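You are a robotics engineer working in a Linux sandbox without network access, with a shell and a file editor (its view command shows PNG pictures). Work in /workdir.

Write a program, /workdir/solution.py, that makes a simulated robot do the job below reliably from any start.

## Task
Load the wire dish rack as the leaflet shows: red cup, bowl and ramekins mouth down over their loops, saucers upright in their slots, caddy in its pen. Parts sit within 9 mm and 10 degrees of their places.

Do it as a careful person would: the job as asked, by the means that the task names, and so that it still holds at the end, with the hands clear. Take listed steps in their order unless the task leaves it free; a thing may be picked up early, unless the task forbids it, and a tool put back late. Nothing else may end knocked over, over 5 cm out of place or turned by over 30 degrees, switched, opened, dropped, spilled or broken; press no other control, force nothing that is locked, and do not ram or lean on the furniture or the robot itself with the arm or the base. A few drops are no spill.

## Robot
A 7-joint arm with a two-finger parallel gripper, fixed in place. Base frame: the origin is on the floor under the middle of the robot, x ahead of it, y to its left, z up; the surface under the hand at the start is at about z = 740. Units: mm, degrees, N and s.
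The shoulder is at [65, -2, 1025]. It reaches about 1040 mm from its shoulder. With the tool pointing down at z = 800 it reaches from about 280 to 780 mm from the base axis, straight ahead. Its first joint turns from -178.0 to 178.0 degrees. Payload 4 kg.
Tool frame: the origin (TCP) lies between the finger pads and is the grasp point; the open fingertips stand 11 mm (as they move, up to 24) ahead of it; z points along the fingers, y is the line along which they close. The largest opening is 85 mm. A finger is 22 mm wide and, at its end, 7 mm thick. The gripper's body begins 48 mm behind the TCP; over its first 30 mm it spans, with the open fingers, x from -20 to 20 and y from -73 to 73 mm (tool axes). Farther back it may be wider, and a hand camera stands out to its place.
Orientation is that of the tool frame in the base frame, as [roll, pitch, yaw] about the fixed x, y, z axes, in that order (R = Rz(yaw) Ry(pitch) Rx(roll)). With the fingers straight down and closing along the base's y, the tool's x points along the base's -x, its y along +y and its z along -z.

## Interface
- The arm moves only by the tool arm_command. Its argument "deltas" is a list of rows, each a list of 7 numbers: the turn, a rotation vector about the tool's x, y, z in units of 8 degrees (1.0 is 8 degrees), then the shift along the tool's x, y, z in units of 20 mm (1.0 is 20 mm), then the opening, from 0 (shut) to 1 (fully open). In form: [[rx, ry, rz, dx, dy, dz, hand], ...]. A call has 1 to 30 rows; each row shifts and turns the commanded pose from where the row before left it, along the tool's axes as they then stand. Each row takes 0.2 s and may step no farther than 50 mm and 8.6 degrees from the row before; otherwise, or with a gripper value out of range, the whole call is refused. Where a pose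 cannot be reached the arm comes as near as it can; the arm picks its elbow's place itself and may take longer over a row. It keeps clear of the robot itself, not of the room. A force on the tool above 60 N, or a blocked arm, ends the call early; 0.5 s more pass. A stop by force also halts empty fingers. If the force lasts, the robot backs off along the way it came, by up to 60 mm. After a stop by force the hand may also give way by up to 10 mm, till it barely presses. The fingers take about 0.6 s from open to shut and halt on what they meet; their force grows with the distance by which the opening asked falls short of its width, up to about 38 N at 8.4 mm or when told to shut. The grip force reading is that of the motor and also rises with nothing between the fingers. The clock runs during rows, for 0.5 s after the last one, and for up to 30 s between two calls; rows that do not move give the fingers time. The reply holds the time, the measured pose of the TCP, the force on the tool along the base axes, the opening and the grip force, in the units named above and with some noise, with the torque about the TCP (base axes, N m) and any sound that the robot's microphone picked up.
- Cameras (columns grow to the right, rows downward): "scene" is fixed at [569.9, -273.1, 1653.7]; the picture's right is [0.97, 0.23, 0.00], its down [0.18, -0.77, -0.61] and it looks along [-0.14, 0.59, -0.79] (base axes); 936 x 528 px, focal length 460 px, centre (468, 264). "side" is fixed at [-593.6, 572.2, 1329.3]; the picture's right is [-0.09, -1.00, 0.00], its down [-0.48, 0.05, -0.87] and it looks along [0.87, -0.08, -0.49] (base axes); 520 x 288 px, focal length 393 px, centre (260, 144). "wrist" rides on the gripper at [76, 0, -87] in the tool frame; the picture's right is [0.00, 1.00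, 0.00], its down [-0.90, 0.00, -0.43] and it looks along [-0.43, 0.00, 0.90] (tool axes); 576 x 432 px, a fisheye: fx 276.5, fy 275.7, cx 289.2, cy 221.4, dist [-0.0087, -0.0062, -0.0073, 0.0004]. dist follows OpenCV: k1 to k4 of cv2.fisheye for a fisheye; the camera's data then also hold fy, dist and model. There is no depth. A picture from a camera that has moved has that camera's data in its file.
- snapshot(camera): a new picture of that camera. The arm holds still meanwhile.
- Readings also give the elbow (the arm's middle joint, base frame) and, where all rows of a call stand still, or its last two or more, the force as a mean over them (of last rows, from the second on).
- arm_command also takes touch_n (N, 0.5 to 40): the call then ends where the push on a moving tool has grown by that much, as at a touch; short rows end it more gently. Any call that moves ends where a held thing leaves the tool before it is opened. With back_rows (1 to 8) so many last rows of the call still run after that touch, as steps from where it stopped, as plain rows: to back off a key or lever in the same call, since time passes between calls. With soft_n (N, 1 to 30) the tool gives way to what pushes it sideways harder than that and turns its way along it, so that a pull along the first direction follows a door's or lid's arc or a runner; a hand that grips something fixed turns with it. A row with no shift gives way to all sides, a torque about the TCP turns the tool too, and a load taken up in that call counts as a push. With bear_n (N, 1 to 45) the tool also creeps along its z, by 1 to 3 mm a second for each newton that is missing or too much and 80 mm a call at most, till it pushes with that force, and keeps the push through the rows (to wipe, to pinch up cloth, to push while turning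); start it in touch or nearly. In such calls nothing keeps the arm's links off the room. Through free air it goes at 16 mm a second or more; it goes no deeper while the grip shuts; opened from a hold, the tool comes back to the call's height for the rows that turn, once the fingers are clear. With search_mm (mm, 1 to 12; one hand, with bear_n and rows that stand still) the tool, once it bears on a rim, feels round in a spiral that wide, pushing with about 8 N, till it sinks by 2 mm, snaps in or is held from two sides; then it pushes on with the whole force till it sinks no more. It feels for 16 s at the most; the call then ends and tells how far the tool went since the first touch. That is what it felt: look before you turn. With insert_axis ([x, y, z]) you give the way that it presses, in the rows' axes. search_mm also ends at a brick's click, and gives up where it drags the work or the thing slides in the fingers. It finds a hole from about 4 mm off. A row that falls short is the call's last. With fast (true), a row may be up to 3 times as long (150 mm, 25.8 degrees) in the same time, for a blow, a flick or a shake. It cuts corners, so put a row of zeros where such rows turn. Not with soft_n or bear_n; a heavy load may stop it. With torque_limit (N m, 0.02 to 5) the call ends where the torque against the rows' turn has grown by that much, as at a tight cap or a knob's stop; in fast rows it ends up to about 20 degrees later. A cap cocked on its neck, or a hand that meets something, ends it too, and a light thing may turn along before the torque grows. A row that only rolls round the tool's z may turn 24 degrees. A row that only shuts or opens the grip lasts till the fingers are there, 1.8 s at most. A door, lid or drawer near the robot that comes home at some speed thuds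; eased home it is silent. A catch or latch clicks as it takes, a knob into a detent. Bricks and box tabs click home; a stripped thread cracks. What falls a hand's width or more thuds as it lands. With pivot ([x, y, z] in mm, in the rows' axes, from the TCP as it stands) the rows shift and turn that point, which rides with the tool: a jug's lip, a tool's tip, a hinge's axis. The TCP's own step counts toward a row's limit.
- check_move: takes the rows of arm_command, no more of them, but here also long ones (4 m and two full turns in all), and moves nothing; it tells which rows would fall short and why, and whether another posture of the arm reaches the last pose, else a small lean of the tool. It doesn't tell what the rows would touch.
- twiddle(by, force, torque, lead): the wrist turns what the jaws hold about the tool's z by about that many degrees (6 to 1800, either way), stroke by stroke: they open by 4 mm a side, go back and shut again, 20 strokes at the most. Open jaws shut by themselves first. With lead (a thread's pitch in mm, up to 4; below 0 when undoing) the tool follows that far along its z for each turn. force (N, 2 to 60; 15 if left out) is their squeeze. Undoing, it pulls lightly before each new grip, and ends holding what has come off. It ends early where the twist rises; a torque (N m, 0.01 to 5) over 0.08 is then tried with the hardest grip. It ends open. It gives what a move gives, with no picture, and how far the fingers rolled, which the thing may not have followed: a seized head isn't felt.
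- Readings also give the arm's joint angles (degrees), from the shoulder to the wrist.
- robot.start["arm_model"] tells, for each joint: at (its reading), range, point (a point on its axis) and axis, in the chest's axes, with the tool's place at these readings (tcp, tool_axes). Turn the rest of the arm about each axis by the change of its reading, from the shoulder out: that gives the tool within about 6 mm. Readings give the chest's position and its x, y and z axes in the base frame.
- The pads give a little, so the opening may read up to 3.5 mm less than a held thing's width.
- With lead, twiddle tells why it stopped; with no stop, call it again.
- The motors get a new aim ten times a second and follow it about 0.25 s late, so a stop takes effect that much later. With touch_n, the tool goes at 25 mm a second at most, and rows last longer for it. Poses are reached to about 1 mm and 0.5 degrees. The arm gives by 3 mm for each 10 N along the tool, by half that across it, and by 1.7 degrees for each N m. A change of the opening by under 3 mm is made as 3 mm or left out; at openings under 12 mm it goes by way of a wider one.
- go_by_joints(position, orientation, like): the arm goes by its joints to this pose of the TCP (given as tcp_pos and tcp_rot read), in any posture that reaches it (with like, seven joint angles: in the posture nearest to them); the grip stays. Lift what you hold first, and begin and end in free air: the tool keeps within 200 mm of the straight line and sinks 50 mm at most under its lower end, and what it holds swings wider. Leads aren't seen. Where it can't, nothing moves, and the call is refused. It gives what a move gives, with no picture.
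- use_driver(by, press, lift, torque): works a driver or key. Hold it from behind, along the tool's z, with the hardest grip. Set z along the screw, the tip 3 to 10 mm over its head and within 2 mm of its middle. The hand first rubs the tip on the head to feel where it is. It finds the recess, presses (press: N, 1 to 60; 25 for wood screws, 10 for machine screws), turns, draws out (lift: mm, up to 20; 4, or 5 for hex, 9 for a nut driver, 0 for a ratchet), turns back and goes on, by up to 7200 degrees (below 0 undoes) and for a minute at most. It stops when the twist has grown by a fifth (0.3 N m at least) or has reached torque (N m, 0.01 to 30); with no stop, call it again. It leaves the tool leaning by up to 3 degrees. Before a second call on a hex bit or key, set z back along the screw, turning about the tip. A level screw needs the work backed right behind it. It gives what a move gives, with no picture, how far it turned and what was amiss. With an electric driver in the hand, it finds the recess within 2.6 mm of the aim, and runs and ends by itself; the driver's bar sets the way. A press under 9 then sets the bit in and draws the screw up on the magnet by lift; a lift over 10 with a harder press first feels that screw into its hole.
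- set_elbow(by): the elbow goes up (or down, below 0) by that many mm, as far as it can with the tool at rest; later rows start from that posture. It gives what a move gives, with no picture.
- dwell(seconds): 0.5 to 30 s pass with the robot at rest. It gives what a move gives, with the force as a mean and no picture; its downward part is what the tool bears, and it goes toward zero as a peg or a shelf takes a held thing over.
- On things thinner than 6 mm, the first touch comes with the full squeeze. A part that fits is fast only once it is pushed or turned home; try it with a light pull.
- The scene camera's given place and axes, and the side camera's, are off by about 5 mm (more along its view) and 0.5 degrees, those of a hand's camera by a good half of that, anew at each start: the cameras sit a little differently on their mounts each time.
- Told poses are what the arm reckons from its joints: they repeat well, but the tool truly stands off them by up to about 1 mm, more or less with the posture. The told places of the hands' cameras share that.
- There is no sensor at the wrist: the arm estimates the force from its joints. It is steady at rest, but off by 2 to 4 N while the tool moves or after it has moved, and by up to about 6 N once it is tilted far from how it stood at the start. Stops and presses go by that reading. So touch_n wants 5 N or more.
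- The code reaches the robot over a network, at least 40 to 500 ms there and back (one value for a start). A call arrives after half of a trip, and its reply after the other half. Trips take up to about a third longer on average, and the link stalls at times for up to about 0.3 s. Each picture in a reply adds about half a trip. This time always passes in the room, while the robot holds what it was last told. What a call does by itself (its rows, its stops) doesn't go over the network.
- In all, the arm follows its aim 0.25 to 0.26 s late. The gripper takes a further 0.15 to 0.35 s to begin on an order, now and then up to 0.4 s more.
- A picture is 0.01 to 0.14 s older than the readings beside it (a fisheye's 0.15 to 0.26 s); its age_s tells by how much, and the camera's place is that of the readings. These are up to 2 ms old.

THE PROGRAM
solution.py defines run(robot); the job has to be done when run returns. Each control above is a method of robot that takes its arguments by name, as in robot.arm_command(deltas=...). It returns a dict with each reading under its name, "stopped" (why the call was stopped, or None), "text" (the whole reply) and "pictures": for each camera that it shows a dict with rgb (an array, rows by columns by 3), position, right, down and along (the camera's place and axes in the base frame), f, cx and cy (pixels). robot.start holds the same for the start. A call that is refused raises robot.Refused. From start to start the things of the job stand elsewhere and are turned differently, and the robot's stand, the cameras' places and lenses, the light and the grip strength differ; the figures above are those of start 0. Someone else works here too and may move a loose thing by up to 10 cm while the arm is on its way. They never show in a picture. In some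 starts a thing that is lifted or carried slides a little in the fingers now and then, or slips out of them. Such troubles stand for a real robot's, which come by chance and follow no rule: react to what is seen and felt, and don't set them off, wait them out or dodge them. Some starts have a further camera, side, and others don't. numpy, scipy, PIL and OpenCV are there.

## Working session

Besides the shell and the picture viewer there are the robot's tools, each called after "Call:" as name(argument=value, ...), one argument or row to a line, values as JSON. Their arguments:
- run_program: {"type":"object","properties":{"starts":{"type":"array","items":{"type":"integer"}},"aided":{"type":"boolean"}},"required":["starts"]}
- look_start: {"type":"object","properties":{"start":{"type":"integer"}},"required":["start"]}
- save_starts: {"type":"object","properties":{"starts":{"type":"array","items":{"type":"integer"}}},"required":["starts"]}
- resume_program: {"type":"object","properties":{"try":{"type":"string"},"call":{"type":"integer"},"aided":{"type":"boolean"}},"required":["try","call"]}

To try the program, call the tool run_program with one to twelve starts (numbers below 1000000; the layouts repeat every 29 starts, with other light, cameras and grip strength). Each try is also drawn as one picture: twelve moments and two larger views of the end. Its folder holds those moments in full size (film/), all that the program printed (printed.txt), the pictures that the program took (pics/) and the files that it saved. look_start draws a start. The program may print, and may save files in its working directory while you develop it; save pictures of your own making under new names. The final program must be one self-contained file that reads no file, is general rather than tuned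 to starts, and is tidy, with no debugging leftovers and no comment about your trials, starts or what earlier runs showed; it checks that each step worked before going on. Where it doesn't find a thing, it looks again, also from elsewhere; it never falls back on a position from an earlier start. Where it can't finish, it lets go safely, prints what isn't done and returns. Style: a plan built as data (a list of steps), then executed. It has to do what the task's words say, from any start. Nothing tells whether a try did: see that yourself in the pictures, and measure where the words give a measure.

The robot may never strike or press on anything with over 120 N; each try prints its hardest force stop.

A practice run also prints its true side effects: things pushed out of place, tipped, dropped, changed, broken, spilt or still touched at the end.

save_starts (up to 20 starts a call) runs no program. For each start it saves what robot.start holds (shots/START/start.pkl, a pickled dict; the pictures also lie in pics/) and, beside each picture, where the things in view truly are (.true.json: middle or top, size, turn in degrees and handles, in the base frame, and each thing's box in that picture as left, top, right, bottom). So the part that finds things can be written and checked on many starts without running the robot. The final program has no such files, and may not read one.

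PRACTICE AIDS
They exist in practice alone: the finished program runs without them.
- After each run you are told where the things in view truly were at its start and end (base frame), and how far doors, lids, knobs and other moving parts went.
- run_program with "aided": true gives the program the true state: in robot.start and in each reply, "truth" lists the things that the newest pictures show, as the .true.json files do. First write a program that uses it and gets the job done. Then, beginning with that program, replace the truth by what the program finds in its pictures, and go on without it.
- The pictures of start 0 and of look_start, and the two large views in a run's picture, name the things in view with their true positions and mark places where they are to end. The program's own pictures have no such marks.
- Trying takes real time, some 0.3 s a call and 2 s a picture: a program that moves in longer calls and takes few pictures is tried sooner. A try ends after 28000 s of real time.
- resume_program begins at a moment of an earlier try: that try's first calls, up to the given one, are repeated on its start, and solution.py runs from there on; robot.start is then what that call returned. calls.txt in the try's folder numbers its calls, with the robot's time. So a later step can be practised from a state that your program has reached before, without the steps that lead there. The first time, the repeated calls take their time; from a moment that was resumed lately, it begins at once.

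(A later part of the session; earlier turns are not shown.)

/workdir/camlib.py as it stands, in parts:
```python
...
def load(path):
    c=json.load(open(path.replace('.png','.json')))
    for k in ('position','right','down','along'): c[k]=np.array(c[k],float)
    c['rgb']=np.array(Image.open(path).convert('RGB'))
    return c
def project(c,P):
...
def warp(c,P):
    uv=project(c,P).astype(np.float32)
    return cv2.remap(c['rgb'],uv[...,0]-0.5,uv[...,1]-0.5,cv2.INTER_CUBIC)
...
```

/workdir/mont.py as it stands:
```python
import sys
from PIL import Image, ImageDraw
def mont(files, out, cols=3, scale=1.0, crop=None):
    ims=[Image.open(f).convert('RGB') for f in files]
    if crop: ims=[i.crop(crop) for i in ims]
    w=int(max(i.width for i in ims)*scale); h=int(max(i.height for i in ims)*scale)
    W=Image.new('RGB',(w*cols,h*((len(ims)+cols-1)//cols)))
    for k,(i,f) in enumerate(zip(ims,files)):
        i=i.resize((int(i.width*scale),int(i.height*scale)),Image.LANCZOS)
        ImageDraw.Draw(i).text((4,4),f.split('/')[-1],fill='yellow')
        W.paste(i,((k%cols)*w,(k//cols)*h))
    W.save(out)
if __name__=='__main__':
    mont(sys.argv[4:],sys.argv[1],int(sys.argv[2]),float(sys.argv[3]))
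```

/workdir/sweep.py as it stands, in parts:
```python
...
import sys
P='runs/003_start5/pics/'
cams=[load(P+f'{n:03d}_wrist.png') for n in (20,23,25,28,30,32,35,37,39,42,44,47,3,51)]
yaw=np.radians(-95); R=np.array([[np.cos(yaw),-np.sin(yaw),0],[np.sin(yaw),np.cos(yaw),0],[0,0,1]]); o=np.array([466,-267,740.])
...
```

View /workdir/v/a.png

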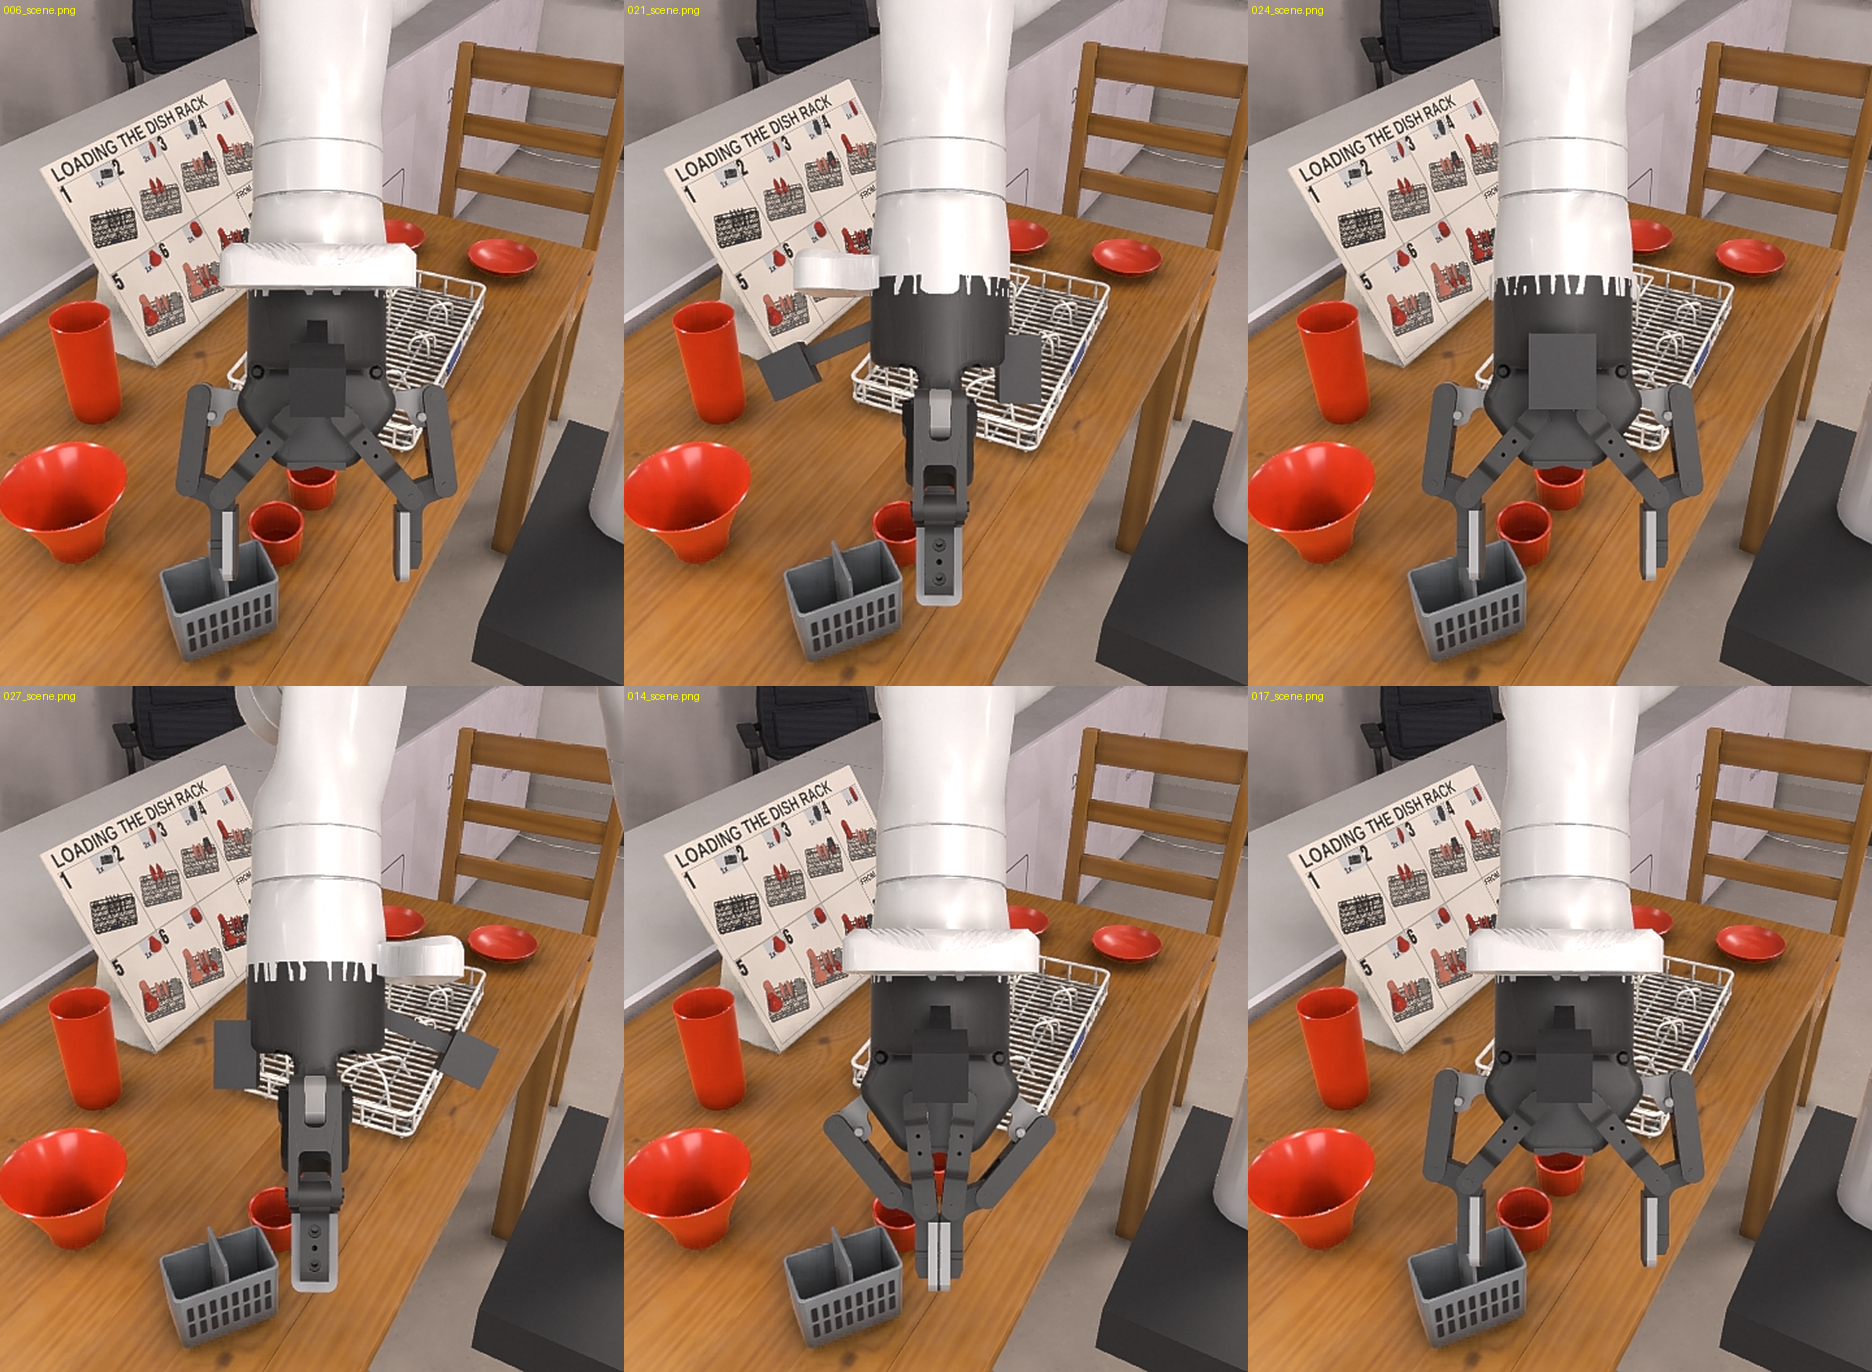

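View /workdir/v/b.png

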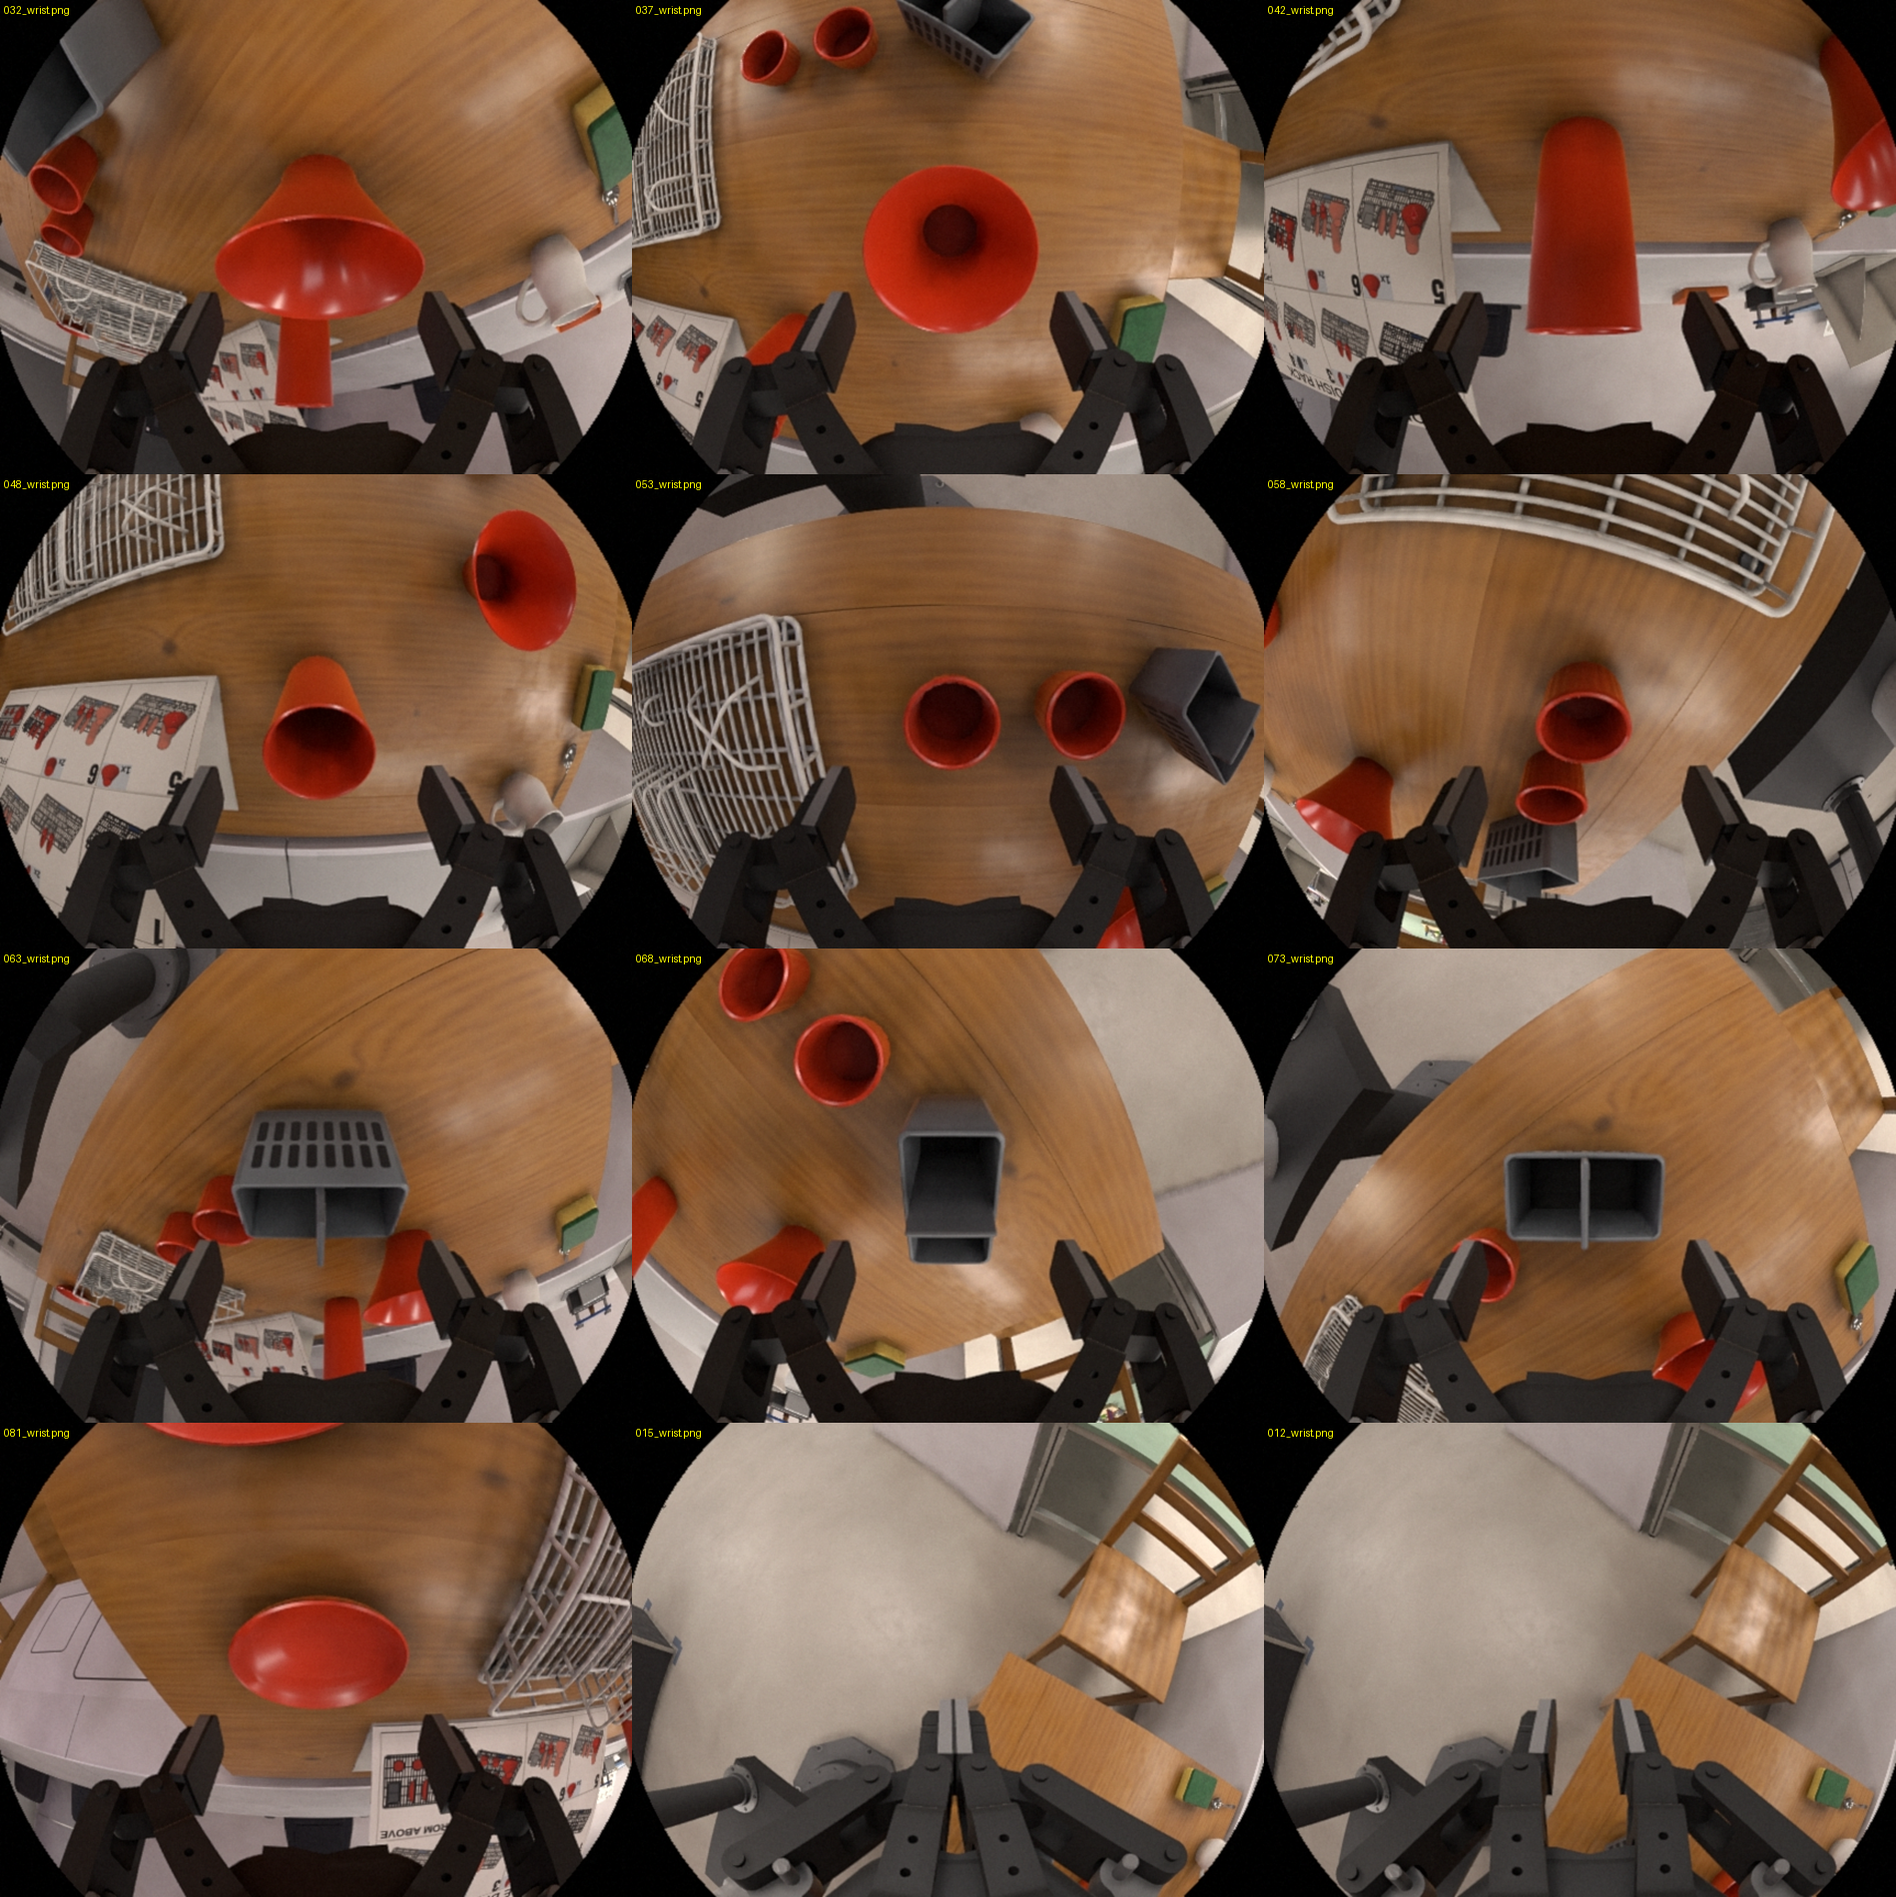

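```bash
cd /workdir; cat > fitrack.py <<'E'
from camlib import *
from scipy.spatial.transform import Rotation as Rot
import sys, pickle
P='runs/003_start5/pics/'
cams=[load(P+f'{n:03d}_wrist.png') for n in (20,23,25,28,30,32,35,37,39,42,44,47,3,51)]
mask=cv2.erode((np.max([c['rgb'].max(2) for c in cams],0)>75).astype(np.uint8),np.ones((9,9),np.uint8))
G=dict(px=466,py=-267,yaw=-95,m0=0,m1=0,m2=0,r0=0,r1=0,r2=0,
 pitch=14,zf=12,zc=8,cy1=23,cy2=69,cy3=115,hx=181,hy=126,zr=44,lx=181,ly=126,zl=12,
 d0=-33,d1=1,d2=33,d3=67,dy0=-10,dy1=114,z1=30,z2=55,z3=82,b0=10,b1=95,zb=30,
 p0=100,p1=166,q0=1,q1=107,zp=38,
 bx=-104,by=-48,bz=46,br=38,bt=26,cx=-128,cy=74,cz=82,cr=19,ct=14,ax=26,ay=-74,az=33,ar=15,at=12,ex=116,ey=-74)
keys=list(G); v0=np.array([G[k] for k in keys],float)
def segs(g):
    S=[]
    for k in range(-12,13): S.append(((k*g['pitch'],-110,g['zf']),(k*g['pitch'],110,g['zf']),2))
    for y in ('cy1','cy2','cy3'):
        for s in (-1,1): S.append(((-170,s*g[y],g['zc']),(170,s*g[y],g['zc']),2))
    for s in (-1,1):
        S.append(((-168,s*g['hy'],g['zr']),(168,s*g['hy'],g['zr']),3)); S.append(((s*g['hx'],-112,g['zr']),(s*g['hx'],112,g['zr']),3))
        S.append(((-168,s*g['ly'],g['zl']),(168,s*g['ly'],g['zl']),3)); S.append(((s*g['lx'],-112,g['zl']),(s*g['lx'],112,g['zl']),3))
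    for d in ('d0','d1','d2','d3'):
        for z in ('z1','z2','z3'): S.append(((g[d],0,g[z]),(g[d],104,g[z]),2))
        for y in ('dy0','dy1'): S.append(((g[d],g[y],20),(g[d],g[y],70),2))
    for a,b in (('d0','d1'),('d2','d3')):
        for y in ('b0','b1'): S.append(((g[a]+5,g[y],g['zb']),(g[b]-5,g[y],g['zb']),2))
    for x in ('p0','p1'): S.append(((g[x],10,g['zp']),(g[x],98,g['zp']),2))
    for y in ('q0','q1'): S.append(((108,g[y],g['zp']),(158,g[y],g['zp']),2))
    for n,m in (('b','b'),('c','c'),('a','a'),('e','a')):
        x,y,z,r,t=g[n+'x'],g[n+'y'],g[m+'z'],g[m+'r'],g[m+'t']
        for a in (-1,1):
            for b in (-1,1):
                S.append(((x+a*3,y+b*3,z),(x+a*(G[m+'t']-4),y+b*(G[m+'t']-4),z),2))
                p0=np.array((x+a*r,y+b*r,12)); p1=np.array((x+a*t,y+b*t,z))
                S.append((p0+(p1-p0)*0.2,p0+(p1-p0)*0.75,2))
    return S
S0=segs(G); ns=[max(2,int(np.linalg.norm(np.subtract(b,a))/3)) for a,b,r in S0]
def pts(v):
    g=dict(zip(keys,v)); S=segs(g)
    A=np.concatenate([np.linspace(a,b,n) for (a,b,r),n in zip(S,ns)])
    T=np.concatenate([np.tile(np.subtract(b,a)/np.linalg.norm(np.subtract(b,a)),(n,1)) for (a,b,r),n in zip(S,ns)])
    R=Rot.from_euler('z',g['yaw'],degrees=True).as_matrix()
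    return A@R.T+[g['px'],g['py'],740],T@R.T
rad=np.concatenate([[r]*n for (a,b,r),n in zip(S0,ns)])
def cam(c,v):
    R=np.array([c['right'],c['down'],c['along']]).T
    d=dict(c); d['position']=c['position']+R@v[3:6]; R=R@Rot.from_rotvec(np.radians(v[6:9])).as_matrix()
    d['right'],d['down'],d['along']=R.T; return d
imgs=[cv2.GaussianBlur(c['rgb'][...,2].astype(np.float32),(0,0),0.7) for c in cams]
v=v0.copy()
sig=np.array([.3,.3,.3,3,3,3,.3,.3,.3]+[5]*(len(v)-9)); sig[:2]=.5
for it in range(14):
    reach=3 if it<5 else 2
    A,T=pts(v); meas=[]
    for c,im in zip(cams,imgs):
        d=cam(c,v); uv=project(d,A); t=project(d,A+T)-uv; L=np.linalg.norm(t,axis=1); t/=L[:,None]; n=np.stack([-t[:,1],t[:,0]],1)
        w=rad*c['f']/np.linalg.norm(A-d['position'],axis=1)
        s=np.arange(-reach,reach+.01,.25)
        def sm(o): 
            q=(uv[:,None]+n[:,None]*(s[None,:,None]+o[:,None,None])).astype(np.float32); return cv2.remap(im,q[...,0],q[...,1],cv2.INTER_LINEAR)
        resp=(sm(-w*.5)+sm(w*.5))/2-np.maximum(sm(-w-1.5),sm(w+1.5))*.5-(sm(-w-1.5)+sm(w+1.5))/4
        k=resp.argmax(1); ok=(k>0)&(k<len(s)-1)&(resp.max(1)>12)&(cv2.remap(mask,uv[:,:1].astype(np.float32),uv[:,1:].astype(np.float32),cv2.INTER_NEAREST)[:,0]>0)
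        meas.append((ok,n[ok],(uv+n*s[k][:,None])[ok]))
    def res(v):
        A,_=pts(v)
        return np.concatenate([((project(cam(c,v),A[ok])-q)*n).sum(1) for c,(ok,n,q) in zip(cams,meas)])
    r=res(v); J=np.stack([(res(v+np.eye(len(v))[i]*.01)-r)/.01 for i in range(len(v))],1)
    w=1/(1+(r/.6)**2)/ (1.5**2)
    H=J.T@(J*w[:,None])+np.diag(1/sig**2); v=v-np.linalg.solve(H,J.T@(w*r)+(v-v0)/sig**2)
    print(it,len(r),np.median(abs(r)))
print({k:round(float(x),2) for k,x in zip(keys,v)})
A,T=pts(v); out=[]
for i in (4,8,9,11):
    im=cv2.resize(cams[i]['rgb'],None,fx=3,fy=3,interpolation=cv2.INTER_CUBIC)
    for u in project(cam(cams[i],v),A): cv2.circle(im,(int(u[0]*3+1.5),int(u[1]*3+1.5)),1,(0,255,0),-1)
    out.append(im[100:1000,150:1600])
Image.fromarray(np.vstack([out[0],out[2]])).save('v/a.png')
E
python3 fitrack.py
```

```text
0 39903 0.7500000000000042
1 40798 0.49999999999999784
2 40825 0.4999999999999766
3 40823 0.25000000000002287
4 40853 0.25000000000002043
5 39075 0.2500000000000136
6 39064 0.250000000000013
7 39057 0.25000000000001277
8 39079 0.2500000000000129
9 39073 0.25000000000001277
10 39069 0.25000000000001293
11 39074 0.25000000000001277
12 39073 0.25000000000001293
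13 39076 0.25000000000001255
{'px': 466.07, 'py': -267.11, 'yaw': -94.49, 'm0': -0.18, 'm1': -0.8, 'm2': 1.21, 'r0': 0.13, 'r1': 0.11, 'r2': -0.15, 'pitch': 14.02, 'zf': 9.62, 'zc': 6.11, 'cy1': 23.01, 'cy2': 68.98, 'cy3': 114.83, 'hx': 180.08, 'hy': 124.89, 'zr': 41.83, 'lx': 179.7, 'ly': 124.79, 'zl': 10.59, 'd0': -32.24, 'd1': 1.59, 'd2': 33.07, 'd3': 66.82, 'dy0': -10.89, 'dy1': 114.95, 'z1': 25.28, 'z2': 51.75, 'z3': 79.42, 'b0': 9.62, 'b1': 94.66, 'zb': 25.73, 'p0': 101.3, 'p1': 164.56, 'q0': -1.66, 'q1': 106.06, 'zp': 35.31, 'bx': -103.09, 'by': -47.89, 'bz': 45.69, 'br': 37.53, 'bt': 25.44, 'cx': -125.32, 'cy': 73.18, 'cz': 81.56, 'cr': 19.09, 'ct': 15.84, 'ax': 25.05, 'ay': -74.86, 'az': 33.41, 'ar': 15.28, 'at': 11.88, 'ex': 114.9, 'ey': -74.89}
```

View /workdir/v/a.png

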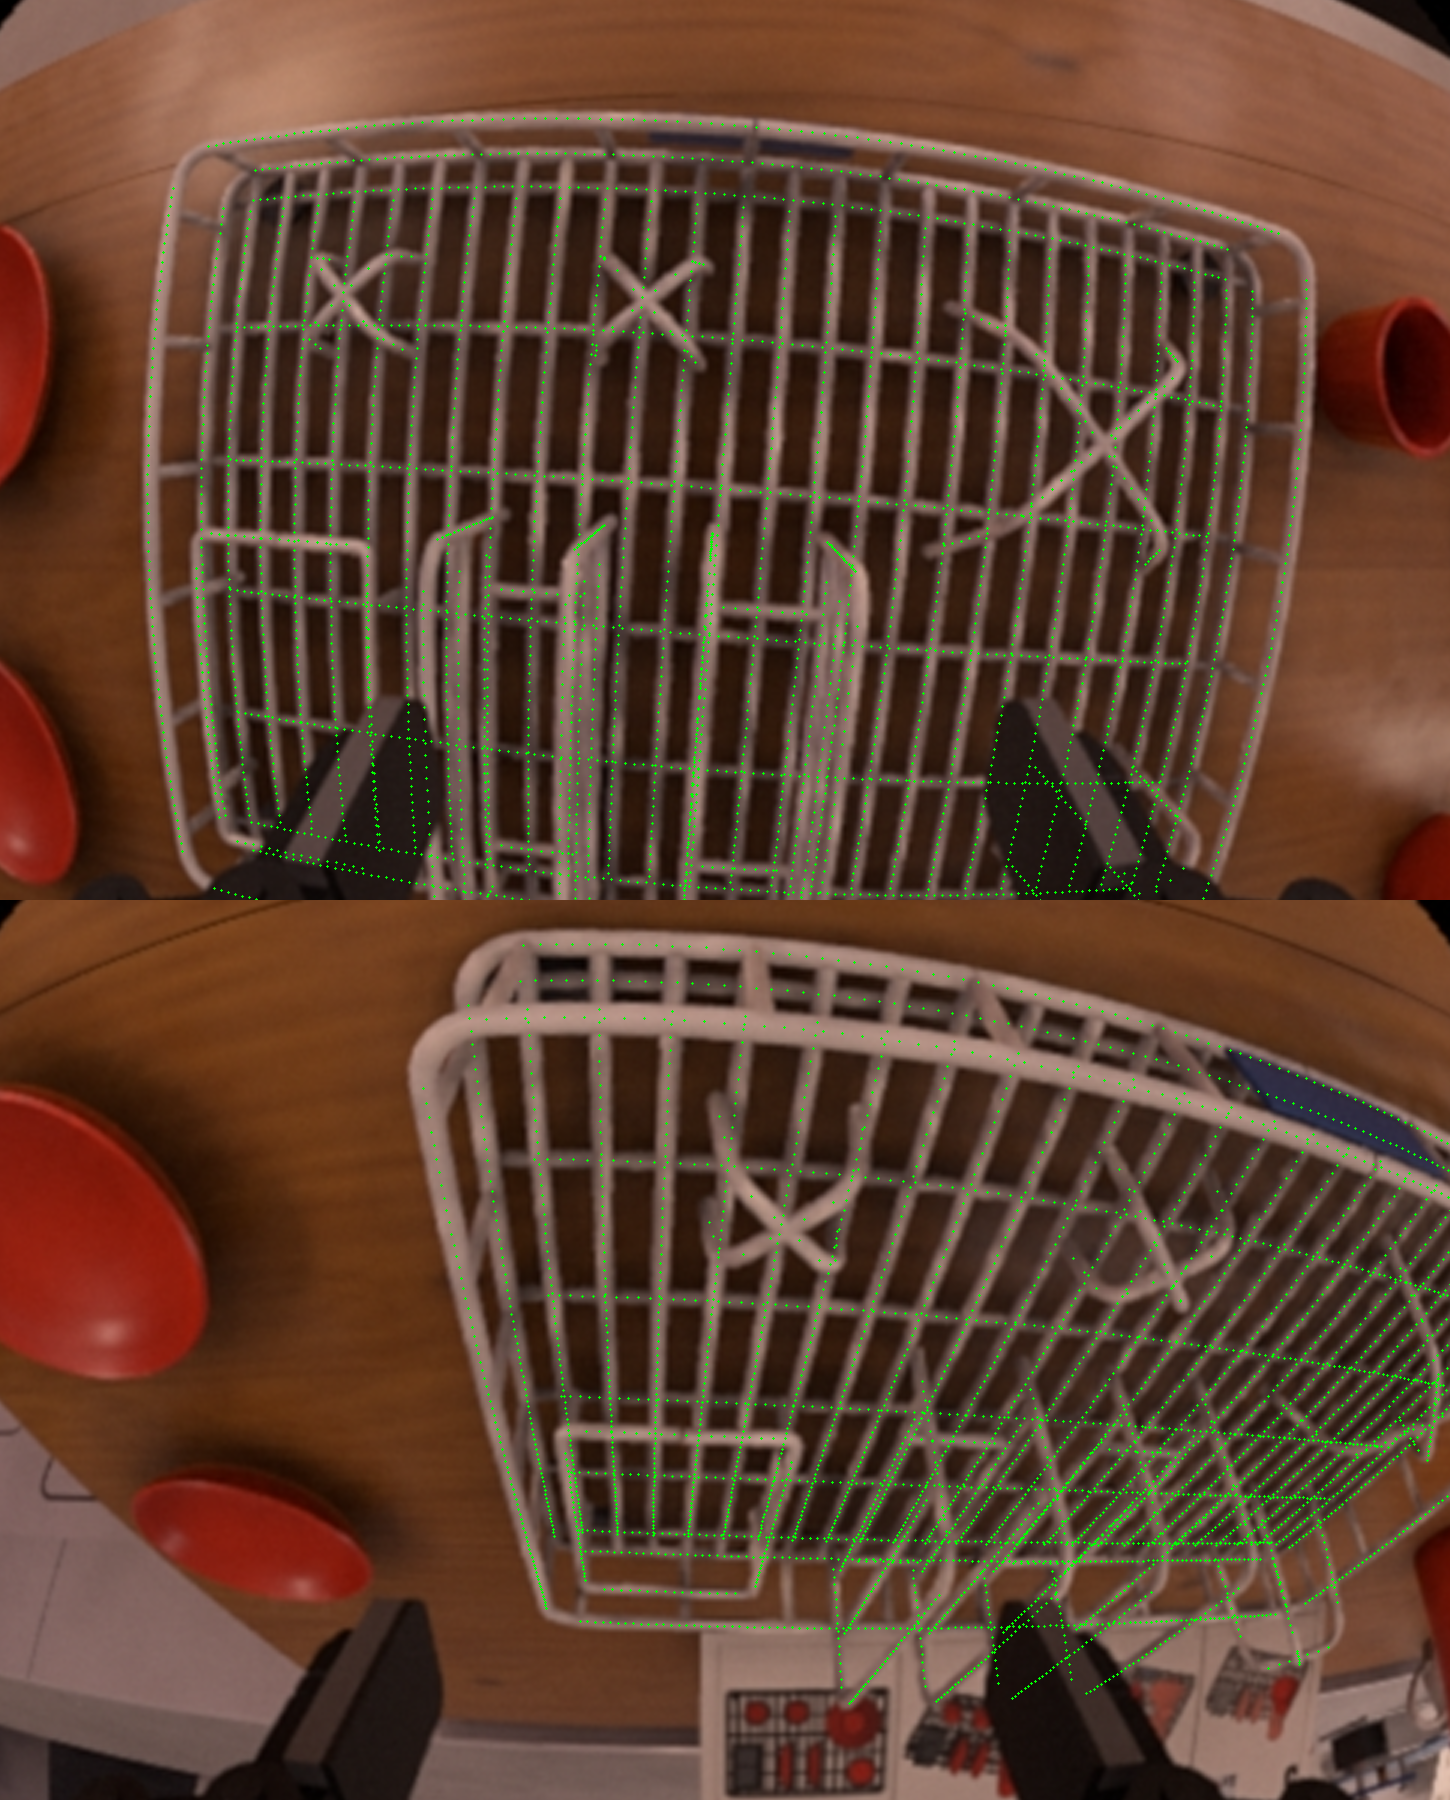

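```bash
cd /workdir; cat > col.py <<'E'
from camlib import *
fs=['runs/004_start19/pics/048_wrist.png','runs/004_start19/pics/032_wrist.png','runs/004_start19/pics/081_wrist.png','runs/003_start5/pics/042_wrist.png','shots/26/pics/000_wrist.png','shots/14/pics/000_wrist.png','shots/20/pics/000_wrist.png','shots/0/pics/000_wrist.png','shots/22/pics/000_wrist.png']
out=[]
for f in fs:
    im=cv2.GaussianBlur(load(f)['rgb'].astype(np.float32),(0,0),0.8)
    r,g,b=im[...,0],im[...,1],im[...,2]
    hue=(g-b)/(np.maximum(r-b,0)+6); sat=(r-g)/(r+8)
    a=cv2.applyColorMap(np.clip(sat*255,0,255).astype(np.uint8),cv2.COLORMAP_TURBO)[...,::-1]
    h=cv2.applyColorMap(np.clip((hue+.2)*255,0,255).astype(np.uint8),cv2.COLORMAP_TURBO)[...,::-1]
    out.append(np.hstack([cv2.resize(x,(312,234)) for x in (im.astype(np.uint8),a,h)]))
out.append(np.tile(cv2.applyColorMap(np.linspace(0,255,936).astype(np.uint8)[None],cv2.COLORMAP_TURBO)[...,::-1],(234,1,1)))
Image.fromarray(np.hstack([np.vstack(out[:5]),np.vstack(out[5:])])).save('v/a.png')
import json
for s in range(29):
  for cam in ('scene','wrist'):
    c=load(f'shots/{s}/pics/000_{cam}.png'); im=cv2.GaussianBlur(c['rgb'].astype(np.float32),(0,0),1).reshape(-1,3)
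    r,g,b=im.T; sat=(r-g)/(r+8); hue=(g-b)/(np.maximum(r-b,0)+6)
    wood=(sat>.22)&(sat<.55)&(hue>.25)&(r>50); red=(sat>.62)&(hue<.2)
    print(s,cam,'wood',np.median(im[wood],0).round(),np.percentile(sat[wood],[50,97]).round(2),np.percentile(hue[wood],[3,50]).round(2),'red',(np.median(im[red],0).round(),np.median(sat[red]).round(2),np.median(hue[red]).round(2)) if red.sum()>50 else None, end=' | ' if cam=='scene' else '\n') if s%3==0 or s in(14,26,20) else 0
E
python3 col.py 2>&1 | sed 's/np.float32//g; s/, dtype=float32//g; s/array//g'
```

```text
0 scene wood [101.  66.  37.] [0.31 0.37] [0.33 0.41] red (([116.,  29.,  17.]), (0.7), (0.11)) | 0 wrist wood [134.  87.  52.] [0.33 0.39] [0.31 0.4 ] red (([133.,  29.,  11.]), (0.73), (0.12))
3 scene wood [114.  76.  39.] [0.3  0.42] [0.35 0.46] red (([126.,  30.,  10.]), (0.72), (0.13)) | 3 wrist wood [132.  91.  53.] [0.28 0.35] [0.39 0.45] red (([142.,  37.,  20.]), (0.7), (0.13))
6 scene wood [111.  73.  41.] [0.31 0.39] [0.34 0.43] red (([125.,  30.,   9.]), (0.72), (0.13)) | 6 wrist wood [117.  77.  43.] [0.32 0.35] [0.35 0.42] red (([145.,  39.,  25.]), (0.69), (0.11))
9 scene wood [99. 69. 40.] [0.28 0.35] [0.35 0.44] red (([107.,  29.,  18.]), (0.68), (0.11)) | 9 wrist wood [116.  76.  40.] [0.32 0.37] [0.33 0.43] red (([144.,  38.,  22.]), (0.7), (0.12))
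12 scene wood [99. 66. 34.] [0.31 0.36] [0.36 0.44] red (([118.,  29.,  15.]), (0.7), (0.13)) | 12 wrist wood [110.  75.  45.] [0.29 0.36] [0.36 0.42] red (([114.,  27.,  12.]), (0.71), (0.12))
14 scene wood [101.  64.  29.] [0.33 0.44] [0.34 0.45] red (([112.,  24.,   5.]), (0.75), (0.14)) | 14 wrist wood [85. 55. 25.] [0.33 0.36] [0.38 0.44] red (([101.,  23.,   9.]), (0.71), (0.14))
15 scene wood [114.  73.  41.] [0.33 0.38] [0.3 0.4] red (([135.,  34.,  20.]), (0.71), (0.11)) | 15 wrist wood [131.  87.  55.] [0.31 0.38] [0.3  0.37] red (([123.,  22.,   9.]), (0.75), (0.1))
18 scene wood [127.  81.  39.] [0.34 0.44] [0.35 0.45] red (([145.,  34.,  10.]), (0.73), (0.14)) | 18 wrist wood [145.  93.  49.] [0.34 0.37] [0.37 0.43] red (([172.,  47.,  27.]), (0.7), (0.13))
20 scene wood [91. 60. 30.] [0.31 0.37] [0.36 0.44] red (([106.,  26.,  13.]), (0.7), (0.13)) | 20 wrist wood [119.  78.  46.] [0.31 0.39] [0.31 0.39] red (([130.,  30.,  11.]), (0.72), (0.12))
21 scene wood [117.  75.  38.] [0.33 0.42] [0.35 0.44] red (([125.,  29.,   7.]), (0.74), (0.13)) | 21 wrist wood [127.  82.  45.] [0.31 0.39] [0.36 0.42] red (([124.,  29.,   7.]), (0.72), (0.13))
24 scene wood [113.  73.  34.] [0.32 0.44] [0.36 0.47] red (([124.,  28.,   7.]), (0.73), (0.14)) | 24 wrist wood [106.  70.  34.] [0.31 0.36] [0.41 0.47] red (([131.,  35.,  17.]), (0.7), (0.14))
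26 scene wood [111.  66.  34.] [0.37 0.44] [0.3  0.38] red (([127.,  30.,  15.]), (0.72), (0.13)) | 26 wrist wood [126.  79.  41.] [0.35 0.38] [0.34 0.41] red (([156.,  39.,  21.]), (0.71), (0.13))
27 scene wood [105.  68.  38.] [0.32 0.39] [0.34 0.42] red (([123.,  29.,   9.]), (0.73), (0.13)) | 27 wrist wood [87. 54. 28.] [0.34 0.39] [0.33 0.4 ] red (([89., 18.,  4.]), (0.73), (0.12))
```

View /workdir/v/a.png

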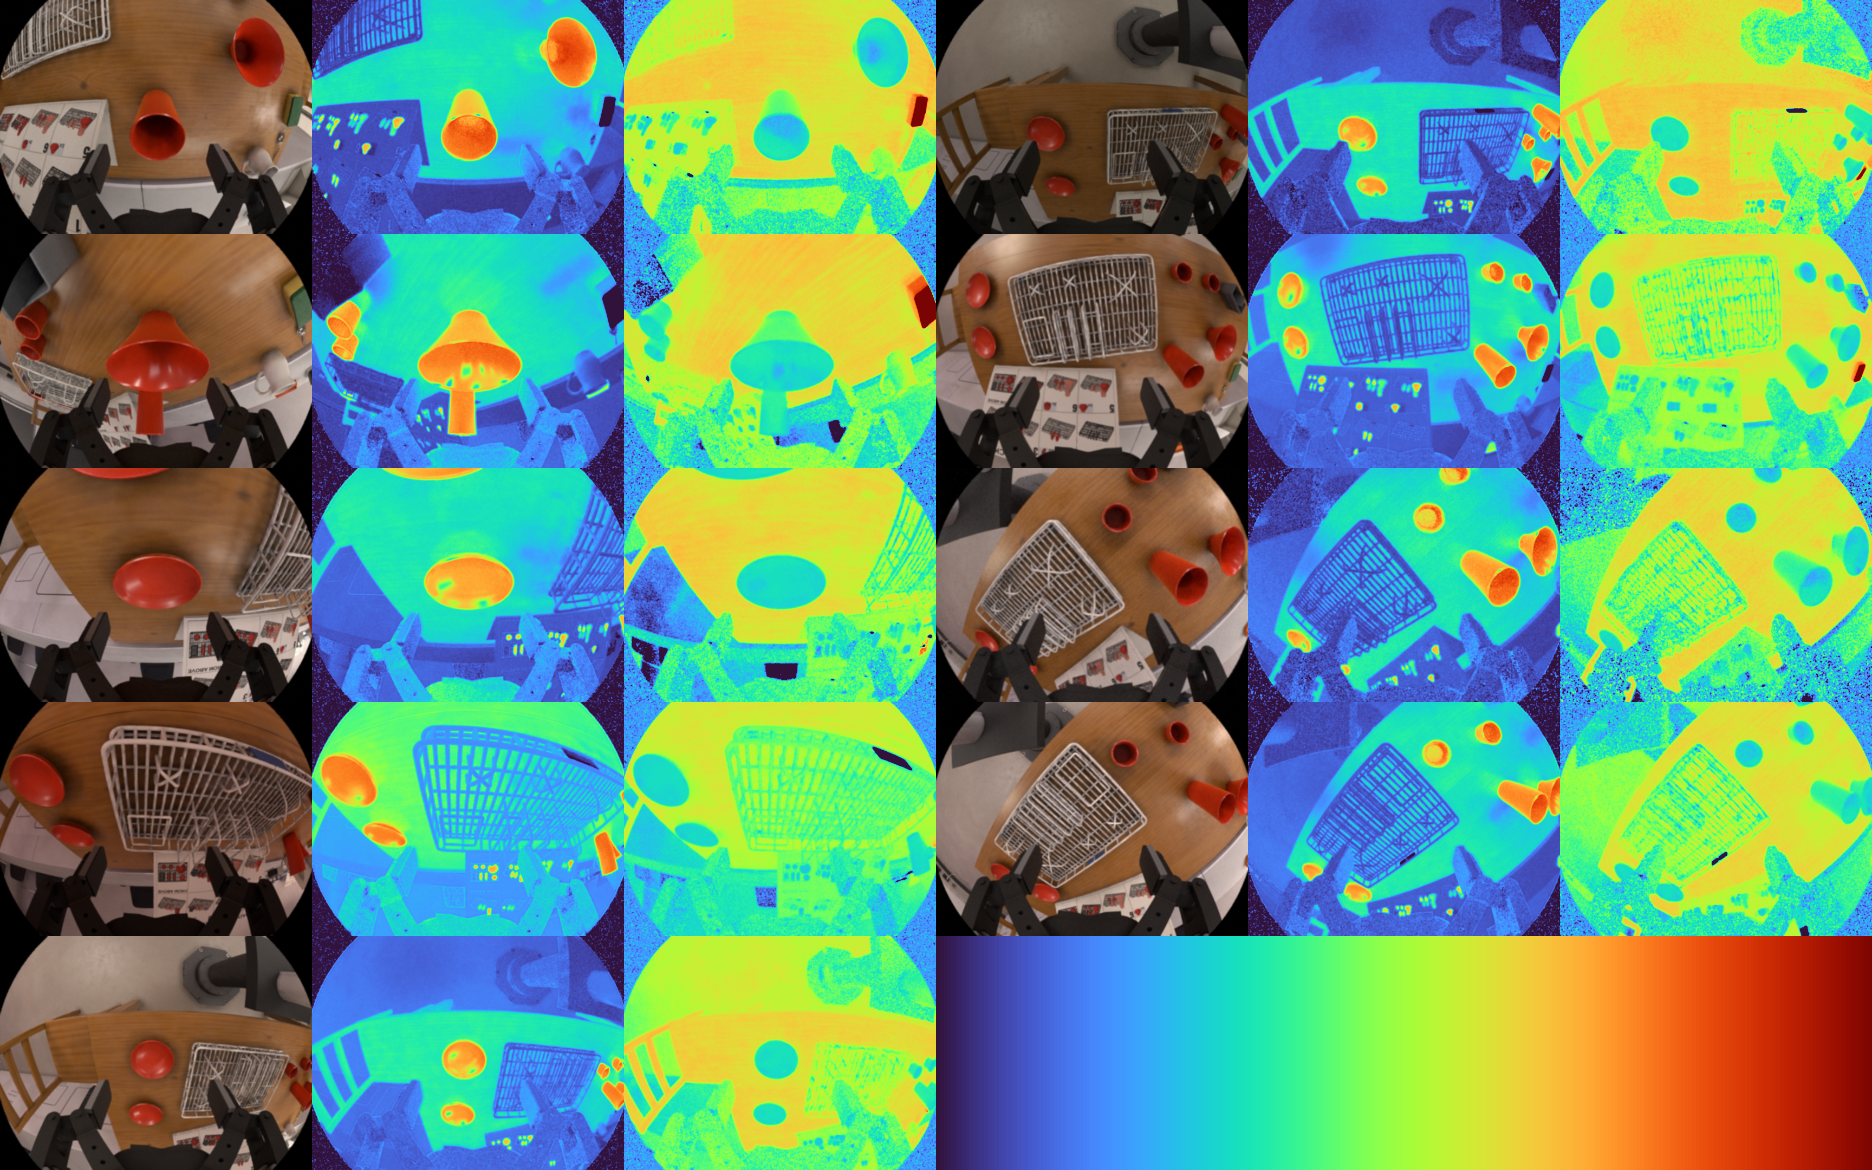

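```bash
cd /workdir; cat > top.py <<'E'
from camlib import *
s=0.3
X,Y=np.meshgrid(np.arange(-400,1300,1/s),np.arange(1300,-1200,-1/s))
out=[]
for k,cam in ((0,'scene'),(5,'scene'),(18,'scene'),(26,'scene'),(9,'scene'),(21,'scene')):
    c=load(f'shots/{k}/pics/000_{cam}.png')
    im=warp(c,np.stack([X,Y,np.full_like(X,740)],-1)).copy()
    for x in range(-400,1300,200): cv2.line(im,(int((x+400)*s),0),(int((x+400)*s),750),(0,90,255)); cv2.putText(im,str(x),(int((x+400)*s),20),0,0.35,(255,255,0))
    for y in range(-1200,1300,200): cv2.line(im,(0,int((1300-y)*s)),(510,int((1300-y)*s)),(0,90,255)); cv2.putText(im,str(y),(10,int((1300-y)*s)),0,0.35,(255,255,0))
    out.append(im)
Image.fromarray(np.vstack([np.hstack(out[:3]),np.hstack(out[3:])])).save('v/a.png')
E
python3 top.py; python3 mont.py v/b.png 4 0.9 shots/{1,2,6,9,12,14,18,22,23,24,26,27}/pics/000_side.png
```

```text
(no output)
```

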